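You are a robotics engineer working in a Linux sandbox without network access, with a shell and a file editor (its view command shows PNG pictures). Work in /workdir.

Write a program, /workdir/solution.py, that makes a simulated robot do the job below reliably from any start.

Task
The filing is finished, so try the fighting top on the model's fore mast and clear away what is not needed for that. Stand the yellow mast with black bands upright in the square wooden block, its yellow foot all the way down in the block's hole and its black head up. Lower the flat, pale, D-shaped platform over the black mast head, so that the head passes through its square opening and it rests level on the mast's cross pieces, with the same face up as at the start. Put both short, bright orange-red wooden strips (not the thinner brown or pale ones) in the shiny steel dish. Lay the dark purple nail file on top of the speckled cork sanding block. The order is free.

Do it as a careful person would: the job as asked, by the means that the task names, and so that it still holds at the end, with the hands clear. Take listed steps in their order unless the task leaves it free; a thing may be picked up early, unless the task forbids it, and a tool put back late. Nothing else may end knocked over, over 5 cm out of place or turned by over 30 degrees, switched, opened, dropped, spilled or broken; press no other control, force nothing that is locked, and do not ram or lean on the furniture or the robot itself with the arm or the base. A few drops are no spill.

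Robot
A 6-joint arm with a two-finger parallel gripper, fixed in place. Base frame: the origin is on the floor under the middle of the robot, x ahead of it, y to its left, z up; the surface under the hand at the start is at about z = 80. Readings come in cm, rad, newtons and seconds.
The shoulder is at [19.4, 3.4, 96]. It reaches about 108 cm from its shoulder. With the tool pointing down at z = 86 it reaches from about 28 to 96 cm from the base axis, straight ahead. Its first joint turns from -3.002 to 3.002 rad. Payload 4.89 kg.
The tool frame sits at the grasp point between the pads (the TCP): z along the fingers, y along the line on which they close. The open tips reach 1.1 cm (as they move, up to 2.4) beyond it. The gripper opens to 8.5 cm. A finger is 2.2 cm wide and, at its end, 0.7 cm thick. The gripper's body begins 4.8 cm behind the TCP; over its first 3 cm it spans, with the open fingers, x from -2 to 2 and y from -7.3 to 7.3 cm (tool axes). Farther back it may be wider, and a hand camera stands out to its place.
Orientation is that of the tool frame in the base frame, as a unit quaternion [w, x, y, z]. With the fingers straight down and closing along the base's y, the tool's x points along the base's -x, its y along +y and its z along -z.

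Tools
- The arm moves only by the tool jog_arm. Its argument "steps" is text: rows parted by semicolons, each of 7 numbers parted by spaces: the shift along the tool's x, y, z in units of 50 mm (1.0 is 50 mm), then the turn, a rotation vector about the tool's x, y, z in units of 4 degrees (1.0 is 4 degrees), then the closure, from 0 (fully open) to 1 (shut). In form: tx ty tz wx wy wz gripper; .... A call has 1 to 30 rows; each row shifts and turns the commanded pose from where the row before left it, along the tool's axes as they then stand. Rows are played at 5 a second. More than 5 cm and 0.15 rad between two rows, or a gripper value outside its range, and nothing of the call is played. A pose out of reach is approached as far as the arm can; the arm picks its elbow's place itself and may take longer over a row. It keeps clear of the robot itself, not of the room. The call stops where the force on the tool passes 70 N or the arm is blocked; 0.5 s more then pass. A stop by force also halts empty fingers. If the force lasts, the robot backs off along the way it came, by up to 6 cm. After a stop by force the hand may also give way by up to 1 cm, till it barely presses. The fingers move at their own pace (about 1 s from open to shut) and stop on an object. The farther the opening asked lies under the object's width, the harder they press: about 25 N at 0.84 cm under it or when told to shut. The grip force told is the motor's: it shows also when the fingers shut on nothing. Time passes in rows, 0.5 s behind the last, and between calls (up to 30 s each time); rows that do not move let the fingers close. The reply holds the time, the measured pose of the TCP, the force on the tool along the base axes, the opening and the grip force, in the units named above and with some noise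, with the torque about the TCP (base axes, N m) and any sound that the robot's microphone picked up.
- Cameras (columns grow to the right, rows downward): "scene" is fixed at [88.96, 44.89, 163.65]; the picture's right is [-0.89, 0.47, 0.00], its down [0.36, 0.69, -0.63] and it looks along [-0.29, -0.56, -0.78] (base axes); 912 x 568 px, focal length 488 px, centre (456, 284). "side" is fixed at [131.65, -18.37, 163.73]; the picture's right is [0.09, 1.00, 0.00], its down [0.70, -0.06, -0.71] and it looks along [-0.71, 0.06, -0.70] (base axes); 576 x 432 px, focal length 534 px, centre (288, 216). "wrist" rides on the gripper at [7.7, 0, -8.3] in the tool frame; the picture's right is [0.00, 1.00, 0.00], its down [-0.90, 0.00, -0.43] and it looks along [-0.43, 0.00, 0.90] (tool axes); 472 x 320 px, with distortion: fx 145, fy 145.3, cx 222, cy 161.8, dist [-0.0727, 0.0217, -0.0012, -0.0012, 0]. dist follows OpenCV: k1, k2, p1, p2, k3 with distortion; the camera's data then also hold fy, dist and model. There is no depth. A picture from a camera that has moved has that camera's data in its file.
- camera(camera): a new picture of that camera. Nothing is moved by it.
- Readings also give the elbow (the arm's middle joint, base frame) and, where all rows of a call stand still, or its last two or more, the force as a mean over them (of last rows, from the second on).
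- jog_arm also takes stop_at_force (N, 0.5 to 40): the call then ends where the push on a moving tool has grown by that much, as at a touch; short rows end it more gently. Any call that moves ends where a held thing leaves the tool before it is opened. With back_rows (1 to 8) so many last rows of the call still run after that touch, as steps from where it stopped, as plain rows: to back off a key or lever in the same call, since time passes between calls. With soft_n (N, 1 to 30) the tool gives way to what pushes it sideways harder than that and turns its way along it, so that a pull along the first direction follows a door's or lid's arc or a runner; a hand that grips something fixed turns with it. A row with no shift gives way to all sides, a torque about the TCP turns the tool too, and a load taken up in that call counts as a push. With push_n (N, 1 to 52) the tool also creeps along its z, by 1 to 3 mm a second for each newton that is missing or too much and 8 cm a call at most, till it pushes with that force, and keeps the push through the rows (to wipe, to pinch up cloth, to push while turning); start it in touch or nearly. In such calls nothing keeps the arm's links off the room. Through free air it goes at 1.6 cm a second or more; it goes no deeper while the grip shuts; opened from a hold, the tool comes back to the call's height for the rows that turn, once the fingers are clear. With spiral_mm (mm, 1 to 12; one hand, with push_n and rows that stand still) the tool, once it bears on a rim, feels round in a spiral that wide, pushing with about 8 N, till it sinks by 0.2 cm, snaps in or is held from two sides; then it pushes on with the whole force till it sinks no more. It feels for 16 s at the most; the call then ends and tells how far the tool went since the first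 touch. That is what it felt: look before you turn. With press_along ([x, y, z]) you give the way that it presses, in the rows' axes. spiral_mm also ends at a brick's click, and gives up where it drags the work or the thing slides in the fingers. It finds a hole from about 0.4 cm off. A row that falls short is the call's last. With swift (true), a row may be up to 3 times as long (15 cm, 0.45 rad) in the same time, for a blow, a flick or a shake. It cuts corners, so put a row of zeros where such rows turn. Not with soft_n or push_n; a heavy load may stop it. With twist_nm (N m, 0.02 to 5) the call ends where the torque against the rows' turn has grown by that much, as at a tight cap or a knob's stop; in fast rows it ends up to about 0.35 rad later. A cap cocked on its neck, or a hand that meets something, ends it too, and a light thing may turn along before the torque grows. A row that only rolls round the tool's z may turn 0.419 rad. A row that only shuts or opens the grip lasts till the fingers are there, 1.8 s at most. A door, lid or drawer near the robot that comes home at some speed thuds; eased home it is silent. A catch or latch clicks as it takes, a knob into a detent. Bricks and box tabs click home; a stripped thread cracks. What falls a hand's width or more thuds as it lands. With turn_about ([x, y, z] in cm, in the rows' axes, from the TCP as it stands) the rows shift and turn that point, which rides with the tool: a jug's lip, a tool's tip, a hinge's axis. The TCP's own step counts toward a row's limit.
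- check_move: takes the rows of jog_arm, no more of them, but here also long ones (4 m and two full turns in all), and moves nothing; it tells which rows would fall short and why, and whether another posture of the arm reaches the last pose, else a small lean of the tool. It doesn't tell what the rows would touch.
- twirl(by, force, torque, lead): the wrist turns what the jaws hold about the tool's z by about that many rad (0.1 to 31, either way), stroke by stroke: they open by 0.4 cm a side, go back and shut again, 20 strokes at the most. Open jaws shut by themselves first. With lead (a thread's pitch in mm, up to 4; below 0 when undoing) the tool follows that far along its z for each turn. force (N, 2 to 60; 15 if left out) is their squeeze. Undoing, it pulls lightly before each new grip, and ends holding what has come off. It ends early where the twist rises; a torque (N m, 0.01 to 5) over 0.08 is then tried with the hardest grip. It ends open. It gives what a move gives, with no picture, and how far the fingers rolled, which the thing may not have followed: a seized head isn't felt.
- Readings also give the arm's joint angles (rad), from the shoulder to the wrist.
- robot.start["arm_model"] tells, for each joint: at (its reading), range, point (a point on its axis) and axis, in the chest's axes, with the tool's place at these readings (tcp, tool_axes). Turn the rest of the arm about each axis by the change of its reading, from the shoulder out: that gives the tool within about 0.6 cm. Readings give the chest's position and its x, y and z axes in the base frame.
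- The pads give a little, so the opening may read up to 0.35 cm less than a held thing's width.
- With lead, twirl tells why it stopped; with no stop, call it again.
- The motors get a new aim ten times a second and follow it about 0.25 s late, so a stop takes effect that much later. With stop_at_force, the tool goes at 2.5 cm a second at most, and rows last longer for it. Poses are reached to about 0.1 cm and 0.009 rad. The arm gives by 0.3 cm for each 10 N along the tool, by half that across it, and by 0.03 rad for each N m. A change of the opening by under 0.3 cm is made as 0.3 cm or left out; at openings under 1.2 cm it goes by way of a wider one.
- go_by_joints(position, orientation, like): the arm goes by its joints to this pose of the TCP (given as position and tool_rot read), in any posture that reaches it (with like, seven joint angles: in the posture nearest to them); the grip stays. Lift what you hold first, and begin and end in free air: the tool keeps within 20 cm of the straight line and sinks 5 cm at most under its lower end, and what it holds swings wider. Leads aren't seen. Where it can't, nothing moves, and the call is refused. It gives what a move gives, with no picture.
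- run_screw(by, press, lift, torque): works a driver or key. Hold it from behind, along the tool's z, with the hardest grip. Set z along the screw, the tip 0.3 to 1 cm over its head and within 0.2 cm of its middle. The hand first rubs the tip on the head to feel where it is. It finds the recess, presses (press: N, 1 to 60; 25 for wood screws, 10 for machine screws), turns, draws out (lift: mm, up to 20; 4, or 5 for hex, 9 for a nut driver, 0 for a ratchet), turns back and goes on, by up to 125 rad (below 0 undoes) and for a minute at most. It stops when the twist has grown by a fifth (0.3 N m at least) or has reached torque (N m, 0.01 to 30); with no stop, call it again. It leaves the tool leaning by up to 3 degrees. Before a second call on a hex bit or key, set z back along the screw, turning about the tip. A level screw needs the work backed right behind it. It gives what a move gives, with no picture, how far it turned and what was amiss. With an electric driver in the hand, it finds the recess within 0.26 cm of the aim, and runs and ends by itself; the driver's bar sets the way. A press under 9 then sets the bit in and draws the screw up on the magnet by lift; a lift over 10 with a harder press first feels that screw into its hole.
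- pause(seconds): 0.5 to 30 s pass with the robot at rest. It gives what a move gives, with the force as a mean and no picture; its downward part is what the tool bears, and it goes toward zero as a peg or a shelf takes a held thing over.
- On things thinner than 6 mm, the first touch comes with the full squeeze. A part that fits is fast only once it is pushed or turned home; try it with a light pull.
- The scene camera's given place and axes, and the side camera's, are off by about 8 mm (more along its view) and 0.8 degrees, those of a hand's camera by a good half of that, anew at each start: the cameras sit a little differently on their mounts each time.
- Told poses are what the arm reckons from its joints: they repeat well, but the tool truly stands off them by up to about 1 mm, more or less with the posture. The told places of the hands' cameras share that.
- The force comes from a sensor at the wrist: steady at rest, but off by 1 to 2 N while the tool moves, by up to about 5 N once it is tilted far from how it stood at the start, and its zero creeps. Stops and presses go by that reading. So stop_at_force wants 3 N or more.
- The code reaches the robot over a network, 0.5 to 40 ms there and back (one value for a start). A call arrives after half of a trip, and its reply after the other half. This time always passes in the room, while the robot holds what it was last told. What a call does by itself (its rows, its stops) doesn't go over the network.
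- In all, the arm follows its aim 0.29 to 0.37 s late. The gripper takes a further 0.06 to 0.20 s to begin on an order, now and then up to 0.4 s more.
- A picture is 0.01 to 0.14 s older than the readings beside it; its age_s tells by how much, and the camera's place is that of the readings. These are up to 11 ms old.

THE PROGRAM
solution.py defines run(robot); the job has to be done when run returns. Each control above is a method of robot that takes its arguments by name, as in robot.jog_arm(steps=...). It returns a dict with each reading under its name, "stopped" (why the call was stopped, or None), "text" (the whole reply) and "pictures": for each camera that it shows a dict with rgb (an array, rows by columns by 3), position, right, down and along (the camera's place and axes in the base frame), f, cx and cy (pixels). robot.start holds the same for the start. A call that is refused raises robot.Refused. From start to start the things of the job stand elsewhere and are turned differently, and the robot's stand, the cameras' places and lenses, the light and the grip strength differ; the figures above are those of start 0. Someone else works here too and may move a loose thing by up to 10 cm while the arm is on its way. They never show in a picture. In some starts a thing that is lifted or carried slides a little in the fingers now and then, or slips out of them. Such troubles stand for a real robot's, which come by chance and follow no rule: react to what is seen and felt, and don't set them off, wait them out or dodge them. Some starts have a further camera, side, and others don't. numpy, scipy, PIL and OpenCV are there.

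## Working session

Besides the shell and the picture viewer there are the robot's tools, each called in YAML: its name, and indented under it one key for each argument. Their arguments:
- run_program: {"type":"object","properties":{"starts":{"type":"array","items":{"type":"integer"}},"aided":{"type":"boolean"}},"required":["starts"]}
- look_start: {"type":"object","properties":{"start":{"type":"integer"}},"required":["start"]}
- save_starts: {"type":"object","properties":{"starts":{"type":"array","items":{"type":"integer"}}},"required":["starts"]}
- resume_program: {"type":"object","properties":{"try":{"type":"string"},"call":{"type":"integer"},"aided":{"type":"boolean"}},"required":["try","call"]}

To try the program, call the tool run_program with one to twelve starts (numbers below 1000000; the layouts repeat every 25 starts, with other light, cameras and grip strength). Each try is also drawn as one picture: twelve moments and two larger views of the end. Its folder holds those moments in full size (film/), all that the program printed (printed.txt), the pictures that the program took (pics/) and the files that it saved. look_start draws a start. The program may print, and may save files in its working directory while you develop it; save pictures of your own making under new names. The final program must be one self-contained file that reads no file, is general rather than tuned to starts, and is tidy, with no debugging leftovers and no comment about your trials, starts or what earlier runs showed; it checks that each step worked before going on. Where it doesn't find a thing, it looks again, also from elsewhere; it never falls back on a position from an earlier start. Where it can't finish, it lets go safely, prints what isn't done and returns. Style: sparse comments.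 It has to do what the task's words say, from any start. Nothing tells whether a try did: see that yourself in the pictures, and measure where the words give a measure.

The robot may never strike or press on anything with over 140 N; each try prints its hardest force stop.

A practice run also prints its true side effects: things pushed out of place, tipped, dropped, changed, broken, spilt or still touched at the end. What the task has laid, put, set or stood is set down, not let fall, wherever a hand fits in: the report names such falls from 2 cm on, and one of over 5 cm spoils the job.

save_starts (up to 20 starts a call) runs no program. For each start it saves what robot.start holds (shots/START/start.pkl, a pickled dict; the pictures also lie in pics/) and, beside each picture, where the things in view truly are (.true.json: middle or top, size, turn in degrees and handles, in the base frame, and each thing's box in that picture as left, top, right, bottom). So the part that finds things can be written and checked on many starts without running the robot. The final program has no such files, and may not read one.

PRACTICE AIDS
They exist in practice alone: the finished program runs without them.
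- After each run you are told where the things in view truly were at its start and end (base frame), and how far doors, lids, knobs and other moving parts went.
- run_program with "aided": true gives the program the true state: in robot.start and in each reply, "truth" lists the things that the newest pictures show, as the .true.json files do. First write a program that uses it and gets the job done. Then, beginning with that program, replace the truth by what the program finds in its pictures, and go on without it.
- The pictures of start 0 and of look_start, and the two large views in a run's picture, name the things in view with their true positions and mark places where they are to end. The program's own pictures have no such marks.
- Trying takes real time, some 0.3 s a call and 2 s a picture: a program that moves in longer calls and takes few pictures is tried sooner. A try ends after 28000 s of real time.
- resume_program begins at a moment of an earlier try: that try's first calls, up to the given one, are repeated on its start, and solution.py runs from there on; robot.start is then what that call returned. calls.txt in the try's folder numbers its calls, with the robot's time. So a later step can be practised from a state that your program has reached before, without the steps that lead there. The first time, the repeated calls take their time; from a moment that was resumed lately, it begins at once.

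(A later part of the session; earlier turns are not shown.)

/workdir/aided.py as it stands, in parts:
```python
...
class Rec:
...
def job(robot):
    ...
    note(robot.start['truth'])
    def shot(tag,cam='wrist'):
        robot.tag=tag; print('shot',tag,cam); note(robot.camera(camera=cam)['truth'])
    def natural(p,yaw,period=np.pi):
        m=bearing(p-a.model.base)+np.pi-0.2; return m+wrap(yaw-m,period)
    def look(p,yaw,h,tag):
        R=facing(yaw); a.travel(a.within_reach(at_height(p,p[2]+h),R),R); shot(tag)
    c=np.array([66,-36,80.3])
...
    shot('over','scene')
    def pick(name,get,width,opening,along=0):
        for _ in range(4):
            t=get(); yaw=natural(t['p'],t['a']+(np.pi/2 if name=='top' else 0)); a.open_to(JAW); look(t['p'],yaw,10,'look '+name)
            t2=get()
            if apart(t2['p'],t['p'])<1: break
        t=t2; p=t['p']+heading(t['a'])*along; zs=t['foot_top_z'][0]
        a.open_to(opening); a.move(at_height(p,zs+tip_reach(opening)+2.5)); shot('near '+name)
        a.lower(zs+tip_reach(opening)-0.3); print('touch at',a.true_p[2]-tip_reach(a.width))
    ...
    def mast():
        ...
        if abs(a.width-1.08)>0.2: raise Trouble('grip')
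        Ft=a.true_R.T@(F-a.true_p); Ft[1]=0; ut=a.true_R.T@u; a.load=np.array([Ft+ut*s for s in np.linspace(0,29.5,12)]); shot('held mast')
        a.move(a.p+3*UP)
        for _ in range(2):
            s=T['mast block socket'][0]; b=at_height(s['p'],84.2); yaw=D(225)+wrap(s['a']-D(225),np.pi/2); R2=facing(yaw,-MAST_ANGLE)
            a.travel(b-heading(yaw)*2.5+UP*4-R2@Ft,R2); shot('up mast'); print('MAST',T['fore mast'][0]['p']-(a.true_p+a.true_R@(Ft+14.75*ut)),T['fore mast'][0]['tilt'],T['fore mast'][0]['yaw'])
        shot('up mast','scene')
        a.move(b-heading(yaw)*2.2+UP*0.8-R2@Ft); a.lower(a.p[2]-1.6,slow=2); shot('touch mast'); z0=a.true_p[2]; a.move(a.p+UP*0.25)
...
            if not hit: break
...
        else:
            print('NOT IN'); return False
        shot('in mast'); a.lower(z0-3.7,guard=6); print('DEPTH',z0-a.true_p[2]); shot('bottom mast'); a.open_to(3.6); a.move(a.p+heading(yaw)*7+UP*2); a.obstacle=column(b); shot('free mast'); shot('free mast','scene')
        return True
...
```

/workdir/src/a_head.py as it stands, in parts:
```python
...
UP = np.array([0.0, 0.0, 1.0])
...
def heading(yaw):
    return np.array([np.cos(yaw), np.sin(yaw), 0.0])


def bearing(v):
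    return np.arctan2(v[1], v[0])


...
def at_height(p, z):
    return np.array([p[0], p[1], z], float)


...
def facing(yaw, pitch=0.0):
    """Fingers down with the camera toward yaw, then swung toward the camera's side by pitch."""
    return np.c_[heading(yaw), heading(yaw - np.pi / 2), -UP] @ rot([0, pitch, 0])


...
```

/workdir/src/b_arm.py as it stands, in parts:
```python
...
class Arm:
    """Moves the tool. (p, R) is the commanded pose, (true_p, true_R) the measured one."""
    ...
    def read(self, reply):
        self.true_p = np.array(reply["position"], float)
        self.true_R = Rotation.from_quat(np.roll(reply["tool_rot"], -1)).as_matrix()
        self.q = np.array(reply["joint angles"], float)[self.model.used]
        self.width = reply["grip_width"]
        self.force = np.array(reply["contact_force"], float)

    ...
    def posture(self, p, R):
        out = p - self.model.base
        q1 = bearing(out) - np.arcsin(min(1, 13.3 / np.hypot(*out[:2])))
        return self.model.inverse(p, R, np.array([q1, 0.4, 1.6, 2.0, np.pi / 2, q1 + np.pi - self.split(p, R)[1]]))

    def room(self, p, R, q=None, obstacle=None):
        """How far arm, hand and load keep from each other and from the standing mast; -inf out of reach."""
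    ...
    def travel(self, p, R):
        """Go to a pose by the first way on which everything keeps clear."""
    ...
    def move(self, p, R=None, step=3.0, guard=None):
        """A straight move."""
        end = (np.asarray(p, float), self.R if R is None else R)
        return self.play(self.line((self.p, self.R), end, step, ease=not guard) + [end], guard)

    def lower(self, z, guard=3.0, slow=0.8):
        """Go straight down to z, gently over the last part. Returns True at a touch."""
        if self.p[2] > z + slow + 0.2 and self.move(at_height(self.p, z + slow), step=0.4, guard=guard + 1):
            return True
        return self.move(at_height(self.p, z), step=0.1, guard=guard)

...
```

View /workdir/v/a.png

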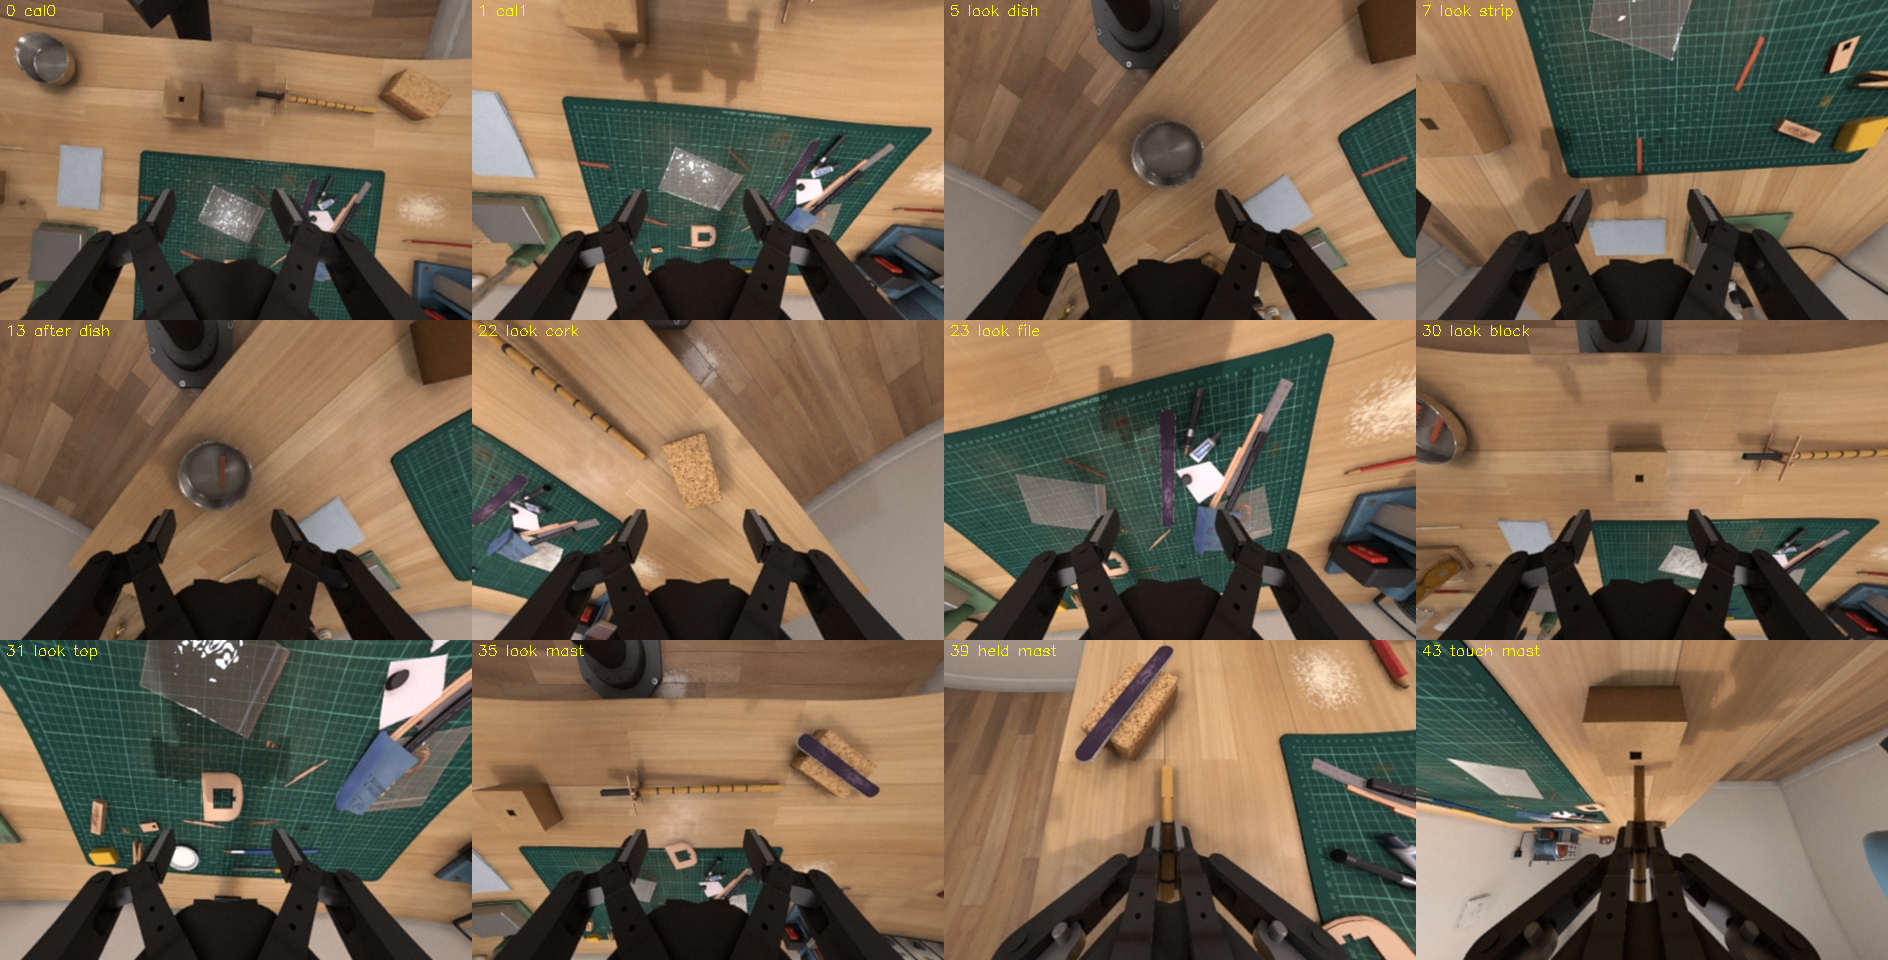

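View /workdir/start0/pics/000_scene.png

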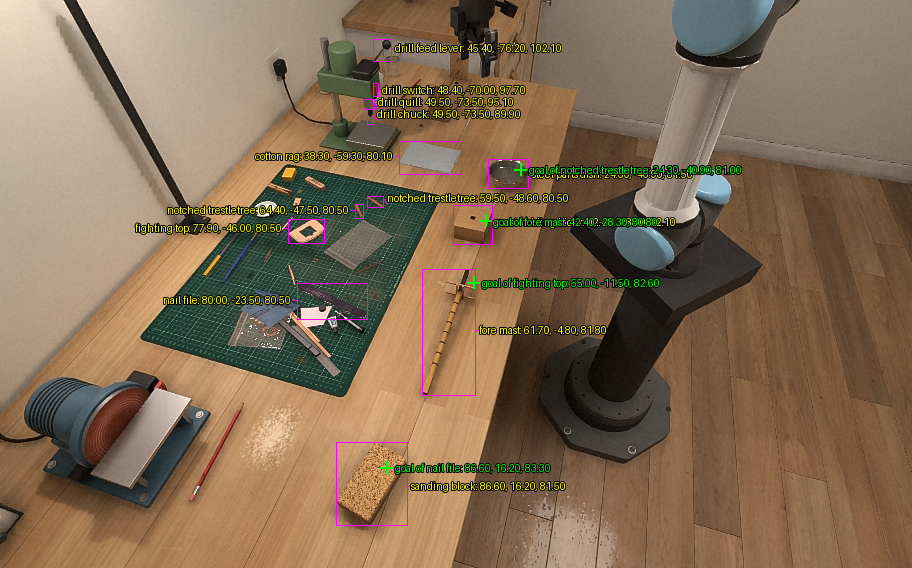

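```bash
cd /workdir && python3 - <<'E'
s=open('aided.py').read()
s=s.replace("""    for k,(y,pit,h,off) in enumerate(((140,0.4,22,(-6,4)),(140,0,14,(-3,3)),(50,0,14,(0,0)),(230,0,14,(0,0)))):
        a.travel(c+[*off,h],facing(D(y),pit)); shot('cal%d'%k)
""","""    c=at_height(T['mast block socket'][0]['p']+[37.6,-9.7,0],80.3); mb=bearing(c-a.model.base)
    for k,o in enumerate((-0.4,0.45,0.0)):
        a.travel(at_height(a.model.base+62*heading(mb+o),101),facing(mb+o+np.pi,0.44)); shot('sur%d'%k)
    for k,(y,pit,h,r) in enumerate(((0,0.44,18,78),(0,0,13,70),(-np.pi/2,0,13,70),(np.pi/2,0,13,70))):
        a.travel(at_height(a.model.base+r*heading(mb),80.3+h),facing(mb+np.pi-0.2+y,pit)); shot('cal%d'%k)
""")
old=s[s.index("        offs=sorted(itertools"):s.index("        else:\n            print('NOT IN')")]
new='''        from scipy.ndimage import gaussian_filter, uniform_filter
        g=np.arange(-40,41)*0.01; X,Y=np.meshgrid(g,g); post=np.exp(-(X**2+Y**2)/2/0.08**2); ax=np.array([heading(yaw),heading(yaw+np.pi/2)])
        bias=at_height(a.p+a.R@Ft-a.true_p-a.true_R@Ft,0)
        for n in range(30):
            sc=gaussian_filter(uniform_filter(post,9),2.5); i=np.unravel_index(sc.argmax(),sc.shape); o=np.array([X[i],Y[i]])
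            a.move(at_height(b+o@ax+bias-R2@Ft,z0+0.25))
            if n==0: shot('hover mast')
            hit=a.lower(z0-0.45); m=ax@(a.true_p+a.true_R@Ft-b)
            print('PROBE',np.round(o,2),np.round(m,3),hit)
            if not hit: break
            bias=0.5*bias+0.5*at_height(a.p+a.R@Ft-a.true_p-a.true_R@Ft,0)
            post*=1-0.92*gaussian_filter(((abs(X-m[0])<0.045)&(abs(Y-m[1])<0.045)).astype(float),1)
            a.move(a.p+UP*0.3)
'''
s=s.replace(old,new)
open('aided.py','w').write(s)
E
cat src/a_head.py src/b_arm.py aided.py > solution.py; python3 -c "import solution"
```

```text
(no output)
```

run_program:
  starts: [2,3,4,5,6]
  aided: true

```text
start 2: the program crashed; ended at 10 s after 6 calls; force stops 0; side effects: none; picture: runs/007_start2/film.png
truly, at the start (base frame, cm): fore mast middle [61.7, -4.8, 81.8], turned 45.0 degrees; mast block socket top [42.4, -28.3, 80.8], turned -135.0 degrees; fighting top middle [76.2, -27.1, 80.5], turned -131.0 degrees; mast crosstrees top [55.0, -11.5, 82.6], turned 45.0 degrees; notched trestletree middle [80.8, -37.9, 80.5], turned -6.0 degrees; parts dish top [25.8, -48.9, 81.0], turned 42.0 degrees; notched trestletree middle [84.4, -41.1, 80.5], turned 28.0 degrees; nail file middle [80.0, -23.5, 80.5], turned -57.0 degrees; sanding block middle [82.7, 6.2, 81.5], turned 162.0 degrees; pin vice middle [78.6, -16.3, 81.0], turned -67.0 degrees; mast holding block middle [42.4, -28.3, 82.1], turned -135.0 degrees; walnut batten middle [69.2, -28.5, 80.4], turned -174.0 degrees; glue tube cap middle [81.8, -15.2, 81.0], turned 174.0 degrees; glue tube middle [81.6, -17.1, 80.7], turned 174.0 degrees; black bottle cap middle [82.3, -22.2, 80.7], turned -135.0 degrees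; marker cap middle [87.1, -12.6, 80.7], turned 111.0 degrees
truly, at the end (base frame, cm): fore mast middle [61.7, -4.8, 81.8], turned 45.0 degrees; mast block socket top [42.4, -28.3, 80.8], turned -135.0 degrees; fighting top middle [76.2, -27.1, 80.5], turned -131.0 degrees; mast crosstrees top [55.0, -11.5, 82.6], turned 45.0 degrees; notched trestletree middle [80.8, -37.9, 80.5], turned -6.0 degrees; parts dish top [25.8, -48.9, 81.0], turned 42.0 degrees; notched trestletree middle [84.4, -41.1, 80.5], turned 28.0 degrees; nail file middle [80.0, -23.5, 80.5], turned -57.0 degrees; sanding block middle [82.7, 6.2, 81.5], turned 162.0 degrees; walnut batten middle [69.2, -28.5, 80.4], turned -174.0 degrees; empty zip bag middle [69.1, -36.5, 80.4], its own corners [[72.8, -29.6, 80.4], [60.7, -35.3, 80.4], [64.6, -43.7, 80.4], [76.8, -37.9, 80.4]], 100% lying open; mast holding block middle [42.4, -28.3, 82.1], turned -135.0 degrees; pin vice middle [78.6, -16.3, 81.0], turned -67.0 degrees; cutting mat middle [80.3, -37.8, 80.1], turned -135.0 degrees; black bottle cap middle [82.3, -22.2, 80.7], turned -135.0 degrees; glue tube middle [81.6, -17.1, 80.7], turned 174.0 degrees
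truly, parts that move: drill switch turns from -12 (shut) to 12 (open) degrees: -12 at the start, -12 to -12 on the way, -12 at the end; drill quill slides from 0 (shut) to 30 (open) mm: -0 at the start, -0 to -0 on the way, -0 at the end; drill chuck turns from 0 (shut) to 360 (open) degrees: 0 at the start, 0 to 0 on the way, 0 at the end; drill feed lever turns from 0 (shut) to 60 (open) degrees: -0 at the start, -0 to -0 on the way, -0 at the end
   jog 14  t 3.6 [45.75, -47.59, 101.01] F [0.4, 1.7, 1.2] w 8.52 0.0  []
shot sur0 wrist
   jog 16  t 7.5 [67.94, -1.5, 101.01] F [-0.3, 1.7, 0.0] w 8.52 0.0  []
shot sur1 wrist
   jog 10  t 10.3 [61.12, -28.31, 101.03] F [-0.5, 2.6, 0.6] w 8.52 0.1  []
shot sur2 wrist
Traceback (most recent call last):
  File "solution.py", line 315, in run
    try: job(robot)
         ~~~^^^^^^^
  File "solution.py", line 342, in job
    a.travel(at_height(a.model.base+r*heading(mb),80.3+h),facing(mb+np.pi-0.2+y,pit)); shot('cal%d'%k)
    ~~~~~~~~^^^^^^^^^^^^^^^^^^^^^^^^^^^^^^^^^^^^^^^^^^^^^^^^^^^^^^^^^^^^^^^^^^^^^^^^^
  File "solution.py", line 254, in travel
    raise Trouble("no clear way for the arm")
<run_path>.Trouble: no clear way for the arm

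start 3: the program crashed; ended at 11 s after 6 calls; force stops 0; side effects: none; picture: runs/007_start3/film.png
truly, at the start (base frame, cm): fore mast middle [61.7, -11.9, 81.8], turned 45.0 degrees; mast block socket top [42.4, -35.4, 80.8], turned -135.0 degrees; fighting top middle [76.2, -34.2, 80.5], turned -131.0 degrees; mast crosstrees top [55.0, -18.6, 82.6], turned 45.0 degrees; notched trestletree middle [59.5, -57.4, 80.5], turned -141.0 degrees; parts dish top [18.6, -59.2, 81.0], turned -68.0 degrees; notched trestletree middle [72.0, -52.5, 80.5], turned -128.0 degrees; nail file middle [79.9, -30.6, 80.5], turned -57.0 degrees; sanding block middle [82.5, 11.8, 81.5], turned -160.0 degrees
truly, at the end (base frame, cm): fore mast middle [61.7, -11.9, 81.8], turned 45.0 degrees; mast block socket top [42.4, -35.4, 80.8], turned -135.0 degrees; fighting top middle [76.2, -34.2, 80.5], turned -131.0 degrees; mast crosstrees top [55.0, -18.6, 82.6], turned 45.0 degrees; notched trestletree middle [59.5, -57.4, 80.5], turned -141.0 degrees; parts dish top [18.6, -59.2, 81.0], turned -68.0 degrees; notched trestletree middle [72.0, -52.5, 80.5], turned -128.0 degrees; nail file middle [79.9, -30.6, 80.5], turned -57.0 degrees; sanding block middle [82.5, 11.8, 81.5], turned -160.0 degrees; walnut batten middle [69.2, -35.6, 80.4], turned -174.0 degrees; mast holding block middle [42.4, -35.4, 82.1], turned -135.0 degrees; empty zip bag middle [69.1, -43.5, 80.4], its own corners [[72.8, -36.7, 80.4], [60.7, -42.4, 80.4], [64.6, -50.8, 80.4], [76.8, -45.0, 80.4]], 100% lying open; pin vice middle [78.6, -23.4, 81.0], turned -67.0 degrees; black bottle cap middle [82.3, -29.3, 80.7], turned -135.0 degrees; glue tube middle [81.6, -24.2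, 80.7], turned 174.0 degrees; cutting mat middle [80.3, -44.9, 80.1], turned -135.0 degrees
truly, parts that move: drill switch turns from -12 (shut) to 12 (open) degrees: -12 at the start, -12 to -12 on the way, -12 at the end; drill quill slides from 0 (shut) to 30 (open) mm: -0 at the start, -0 to -0 on the way, -0 at the end; drill chuck turns from 0 (shut) to 360 (open) degrees: 0 at the start, 0 to 0 on the way, 0 at the end; drill feed lever turns from 0 (shut) to 60 (open) degrees: -0 at the start, -0 to -0 on the way, -0 at the end
   jog 20  t 4.7 [42.12, -50.34, 100.98] F [2.1, 2.4, -2.7] w 8.52 0.0  []
shot sur0 wrist
   jog 16  t 8.6 [67.74, -6.06, 100.99] F [1.9, 2.2, -1.7] w 8.52 0.0  []
shot sur1 wrist
   jog 10  t 11.2 [58.94, -32.31, 101.01] F [2.0, 2.5, -2.9] w 8.52 0.0  []
shot sur2 wrist
Traceback (most recent call last):
  File "solution.py", line 315, in run
    try: job(robot)
         ~~~^^^^^^^
  File "solution.py", line 342, in job
    a.travel(at_height(a.model.base+r*heading(mb),80.3+h),facing(mb+np.pi-0.2+y,pit)); shot('cal%d'%k)
    ~~~~~~~~^^^^^^^^^^^^^^^^^^^^^^^^^^^^^^^^^^^^^^^^^^^^^^^^^^^^^^^^^^^^^^^^^^^^^^^^^
  File "solution.py", line 254, in travel
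    raise Trouble("no clear way for the arm")
<run_path>.Trouble: no clear way for the arm

start 4: the program crashed; ended at 10 s after 6 calls; force stops 0; side effects: none; picture: runs/007_start4/film.png
truly, at the start (base frame, cm): fore mast middle [58.1, -1.3, 81.8], turned 45.0 degrees; mast block socket top [38.9, -24.7, 80.8], turned -135.0 degrees; fighting top middle [72.7, -23.5, 80.5], turned -131.0 degrees; mast crosstrees top [51.4, -7.9, 82.6], turned 45.0 degrees; notched trestletree middle [57.5, -53.2, 80.5], turned 83.0 degrees; parts dish top [23.6, -25.9, 81.0], turned -47.0 degrees; notched trestletree middle [79.8, -36.5, 80.5], turned 101.0 degrees; nail file middle [76.4, -20.0, 80.5], turned -57.0 degrees; sanding block middle [83.0, 10.5, 81.5], turned 47.0 degrees; mast holding block middle [38.9, -24.7, 82.1], turned -135.0 degrees; steel parts dish middle [23.6, -25.9, 81.5], turned -47.0 degrees; walnut batten middle [65.7, -25.0, 80.4], turned -174.0 degrees; empty zip bag middle [65.5, -32.9, 80.4], its own corners [[69.3, -26.0, 80.4], [57.1, -31.8, 80.4], [61.1, -40.1, 80.4], [73.2, -34.4, 80.4]], 100% lying open; pin vice middle [75.1, -12.7, 81.0], turned -67.0 degrees
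truly, at the end (base frame, cm): fore mast middle [58.1, -1.3, 81.8], turned 45.0 degrees; mast block socket top [38.9, -24.7, 80.8], turned -135.0 degrees; fighting top middle [72.7, -23.5, 80.5], turned -131.0 degrees; mast crosstrees top [51.4, -7.9, 82.6], turned 45.0 degrees; notched trestletree middle [57.5, -53.2, 80.5], turned 83.0 degrees; parts dish top [23.6, -25.9, 81.0], turned -47.0 degrees; notched trestletree middle [79.8, -36.5, 80.5], turned 101.0 degrees; nail file middle [76.4, -20.0, 80.5], turned -57.0 degrees; sanding block middle [83.0, 10.5, 81.5], turned 47.0 degrees; walnut batten middle [65.7, -25.0, 80.4], turned -174.0 degrees; empty zip bag middle [65.5, -32.9, 80.4], its own corners [[69.3, -26.0, 80.4], [57.1, -31.8, 80.4], [61.1, -40.1, 80.4], [73.2, -34.4, 80.4]], 100% lying open; cutting mat middle [76.7, -34.3, 80.1], turned -135.0 degrees; black bottle cap middle [78.8, -18.6, 80.7], turned -135.0 degrees; pin vice middle [75.1, -12.7, 81.0], turned -67.0 degrees; crosstree middle [81.7, -30.9, 80.4], turned -95.0 degrees; glue tube middle [78.1, -13.6, 80.7], turned 174.0 degrees
truly, parts that move: drill switch turns from -12 (shut) to 12 (open) degrees: -12 at the start, -12 to -12 on the way, -12 at the end; drill quill slides from 0 (shut) to 30 (open) mm: -0 at the start, -0 to -0 on the way, -0 at the end; drill chuck turns from 0 (shut) to 360 (open) degrees: 0 at the start, 0 to 0 on the way, 0 at the end; drill feed lever turns from 0 (shut) to 60 (open) degrees: -0 at the start, -0 to -0 on the way, -0 at the end
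   jog 12  t 3.1 [46.74, -46.8, 100.98] F [0.2, 0.0, 0.6] w 8.5 0.0  []
shot sur0 wrist
   jog 16  t 7.0 [68.04, -0.23, 101.03] F [2.5, 1.1, -0.6] w 8.5 0.2  []
shot sur1 wrist
   jog 10  t 9.8 [61.66, -27.24, 101.06] F [2.2, 1.6, -0.2] w 8.5 0.0  []
shot sur2 wrist
Traceback (most recent call last):
  File "solution.py", line 315, in run
    try: job(robot)
         ~~~^^^^^^^
  File "solution.py", line 342, in job
    a.travel(at_height(a.model.base+r*heading(mb),80.3+h),facing(mb+np.pi-0.2+y,pit)); shot('cal%d'%k)
    ~~~~~~~~^^^^^^^^^^^^^^^^^^^^^^^^^^^^^^^^^^^^^^^^^^^^^^^^^^^^^^^^^^^^^^^^^^^^^^^^^
  File "solution.py", line 254, in travel
    raise Trouble("no clear way for the arm")
<run_path>.Trouble: no clear way for the arm

start 5: the program crashed; ended at 11 s after 6 calls; force stops 0; side effects: none; picture: runs/007_start5/film.png
truly, at the start (base frame, cm): fore mast middle [68.7, -4.8, 81.8], turned 45.0 degrees; mast block socket top [49.5, -28.3, 80.8], turned -135.0 degrees; fighting top middle [83.3, -27.1, 80.5], turned -131.0 degrees; mast crosstrees top [62.1, -11.5, 82.6], turned 45.0 degrees; notched trestletree middle [71.9, -52.2, 80.5], turned -84.0 degrees; parts dish top [27.6, -35.6, 81.0], turned 56.0 degrees; notched trestletree middle [71.1, -26.7, 80.5], turned 82.0 degrees; nail file middle [87.0, -23.5, 80.5], turned -57.0 degrees; sanding block middle [80.7, 20.0, 81.5], turned -139.0 degrees
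truly, at the end (base frame, cm): fore mast middle [68.7, -4.8, 81.8], turned 45.0 degrees; mast block socket top [49.5, -28.3, 80.8], turned -135.0 degrees; fighting top middle [83.3, -27.1, 80.5], turned -131.0 degrees; mast crosstrees top [62.1, -11.5, 82.6], turned 45.0 degrees; notched trestletree middle [71.9, -52.2, 80.5], turned -84.0 degrees; parts dish top [27.6, -35.6, 81.0], turned 56.0 degrees; notched trestletree middle [71.1, -26.7, 80.5], turned 82.0 degrees; nail file middle [87.0, -23.5, 80.5], turned -57.0 degrees; sanding block middle [80.7, 20.0, 81.5], turned -139.0 degrees; mast holding block middle [49.5, -28.3, 82.1], turned -135.0 degrees; walnut batten middle [76.3, -28.5, 80.4], turned -174.0 degrees; empty zip bag middle [76.1, -36.5, 80.4], its own corners [[79.9, -29.6, 80.4], [67.7, -35.3, 80.4], [71.7, -43.7, 80.4], [83.8, -37.9, 80.4]], 100% lying open; pin vice middle [85.7, -16.3, 81.0], turned -67.0 degrees; black bottle cap middle [89.4, -22.2, 80.7], turned -135.0 degrees; cutting mat middle [87.3, -37.8, 80.1], turned -135.0 degrees; glue tube middle [88.7, -17.1, 80.7], turned 174.0 degrees
truly, parts that move: drill switch turns from -12 (shut) to 12 (open) degrees: -12 at the start, -12 to -12 on the way, -12 at the end; drill quill slides from 0 (shut) to 30 (open) mm: -0 at the start, -0 to -0 on the way, -0 at the end; drill chuck turns from 0 (shut) to 360 (open) degrees: 0 at the start, 0 to 0 on the way, 0 at the end
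   jog 17  t 4.1 [47.4, -46.12, 100.92] F [-0.1, -0.7, 0.1] w 8.51 0.2  []
shot sur0 wrist
   jog 16  t 8.0 [68.0, 0.77, 100.95] F [-1.0, -1.0, -0.6] w 8.51 0.0  []
shot sur1 wrist
   jog 10  t 10.7 [62.08, -26.33, 101.02] F [-0.4, -0.2, -0.4] w 8.51 0.1  []
shot sur2 wrist
Traceback (most recent call last):
  File "solution.py", line 315, in run
    try: job(robot)
         ~~~^^^^^^^
  File "solution.py", line 342, in job
    a.travel(at_height(a.model.base+r*heading(mb),80.3+h),facing(mb+np.pi-0.2+y,pit)); shot('cal%d'%k)
    ~~~~~~~~^^^^^^^^^^^^^^^^^^^^^^^^^^^^^^^^^^^^^^^^^^^^^^^^^^^^^^^^^^^^^^^^^^^^^^^^^
  File "solution.py", line 254, in travel
    raise Trouble("no clear way for the arm")
<run_path>.Trouble: no clear way for the arm

start 6: the program crashed; ended at 10 s after 6 calls; force stops 0; side effects: none; picture: runs/007_start6/film.png
truly, at the start (base frame, cm): fore mast middle [58.1, -1.3, 81.8], turned 45.0 degrees; mast block socket top [38.9, -24.7, 80.8], turned -135.0 degrees; fighting top middle [72.7, -23.5, 80.5], turned -131.0 degrees; mast crosstrees top [51.4, -7.9, 82.6], turned 45.0 degrees; notched trestletree middle [76.6, -40.1, 80.5], turned 144.0 degrees; parts dish top [20.7, -43.8, 81.0], turned 161.0 degrees; notched trestletree middle [89.7, -32.2, 80.5], turned -61.0 degrees; nail file middle [76.4, -20.0, 80.5], turned -57.0 degrees; sanding block middle [76.2, 15.8, 81.5], turned 71.0 degrees; mast holding block middle [38.9, -24.7, 82.1], turned -135.0 degrees; steel parts dish middle [20.7, -43.8, 81.5], turned 161.0 degrees; cotton rag middle [34.8, -55.7, 80.1], its own corners [[33.3, -46.5, 80.1], [33.2, -46.7, 80.3], [43.6, -57.5, 80.2], [43.7, -57.3, 80.1]], 52% lying open; drill switch middle [44.8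, -66.5, 97.7], turned to -12.0 degrees (shut -12.0, open 12.0); empty zip bag middle [65.5, -32.9, 80.4], its own corners [[69.3, -26.0, 80.4], [57.1, -31.8, 80.4], [61.1, -40.1, 80.4], [73.2, -34.4, 80.4]], 100% lying open; walnut batten middle [65.7, -25.0, 80.4], turned -174.0 degrees; drill quill middle [46.0, -70.0, 95.1], slid to -0.0 (shut 0.0, open 3.0)
truly, at the end (base frame, cm): fore mast middle [58.1, -1.3, 81.8], turned 45.0 degrees; mast block socket top [38.9, -24.7, 80.8], turned -135.0 degrees; fighting top middle [72.7, -23.5, 80.5], turned -131.0 degrees; mast crosstrees top [51.4, -7.9, 82.6], turned 45.0 degrees; notched trestletree middle [76.6, -40.1, 80.5], turned 144.0 degrees; parts dish top [20.7, -43.8, 81.0], turned 161.0 degrees; notched trestletree middle [89.7, -32.2, 80.5], turned -61.0 degrees; nail file middle [76.4, -20.0, 80.5], turned -57.0 degrees; sanding block middle [76.2, 15.8, 81.5], turned 71.0 degrees; walnut batten middle [65.7, -25.0, 80.4], turned -174.0 degrees; empty zip bag middle [65.5, -32.9, 80.4], its own corners [[69.3, -26.0, 80.4], [57.1, -31.8, 80.4], [61.1, -40.1, 80.4], [73.2, -34.4, 80.4]], 100% lying open; cutting mat middle [76.7, -34.3, 80.1], turned -135.0 degrees; black bottle cap middle [78.8, -18.6, 80.7], turned -135.0 degrees; pin vice middle [75.1, -12.7, 81.0], turned -67.0 degrees; crosstree middle [81.7, -30.9, 80.4], turned -95.0 degrees; glue tube middle [78.1, -13.6, 80.7], turned 174.0 degrees
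truly, parts that move: drill switch turns from -12 (shut) to 12 (open) degrees: -12 at the start, -12 to -12 on the way, -12 at the end; drill quill slides from 0 (shut) to 30 (open) mm: -0 at the start, -0 to -0 on the way, -0 at the end; drill chuck turns from 0 (shut) to 360 (open) degrees: 0 at the start, 0 to 0 on the way, 0 at the end; drill feed lever turns from 0 (shut) to 60 (open) degrees: -0 at the start, -0 to -0 on the way, -0 at the end
   jog 12  t 3.1 [46.65, -46.76, 100.94] F [-0.2, 0.4, 0.4] w 8.52 0.1  []
shot sur0 wrist
   jog 16  t 7.0 [68.02, -0.28, 100.98] F [0.6, 0.2, 0.9] w 8.52 0.0  []
shot sur1 wrist
   jog 10  t 9.7 [61.65, -27.31, 100.96] F [0.2, 0.4, 0.6] w 8.52 0.1  []
shot sur2 wrist
Traceback (most recent call last):
  File "solution.py", line 315, in run
    try: job(robot)
         ~~~^^^^^^^
  File "solution.py", line 342, in job
    a.travel(at_height(a.model.base+r*heading(mb),80.3+h),facing(mb+np.pi-0.2+y,pit)); shot('cal%d'%k)
    ~~~~~~~~^^^^^^^^^^^^^^^^^^^^^^^^^^^^^^^^^^^^^^^^^^^^^^^^^^^^^^^^^^^^^^^^^^^^^^^^^
  File "solution.py", line 254, in travel
    raise Trouble("no clear way for the arm")
<run_path>.Trouble: no clear way for the arm
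```

```bash
cd /workdir && python3 - <<'E'
s=open('aided.py').read()
s=s.replace("((0,0.44,18,78),(0,0,13,70),(-np.pi/2,0,13,70),(np.pi/2,0,13,70))","((0,0.3,16,74),(-np.pi/2,0,13,72),(np.pi/2,0,13,72),(0,0,13,68))")
open('aided.py','w').write(s)
E
cat src/a_head.py src/b_arm.py aided.py > solution.py; python3 - <<'E'
import pickle,numpy as np
from solution import *
class R: start=pickle.load(open('/workdir/shots/0/start.pkl','rb'))
a=Arm(R)
for mb in (-0.35,-0.55):
  for y,pit,h,r in ((0,0.44,18,78),(0,0.3,16,74),(-np.pi/2,0,13,72),(np.pi/2,0,13,72),(0,0,13,68)):
    print(a.room(at_height(a.model.base+r*heading(mb),80.3+h),facing(mb+np.pi-0.2+y,pit)),end=' ')
  print()
for z in (82,86,90,94,98,102,106,110,114):
    print(z,[max(r for r in range(40,100) if a.posture(at_height(a.model.base+r*heading(-0.4),z),facing(np.pi-0.6,pit)) is not None) for pit in (0,0.3,0.44,-0.3)])
E
```

```text
-inf 12.651814957283896 20.096786000257215 11.424732493492332 12.57322864128679 
-inf 12.65181495728553 20.096786000258884 11.424732493489095 12.573228641286786 
82 [91, 83, 80, 98]
86 [91, 83, 79, 98]
90 [90, 82, 78, 97]
94 [89, 81, 77, 96]
98 [88, 79, 76, 95]
102 [86, 78, 74, 94]
106 [84, 76, 72, 93]
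110 [82, 74, 70, 91]
114 [80, 72, 68, 89]
```

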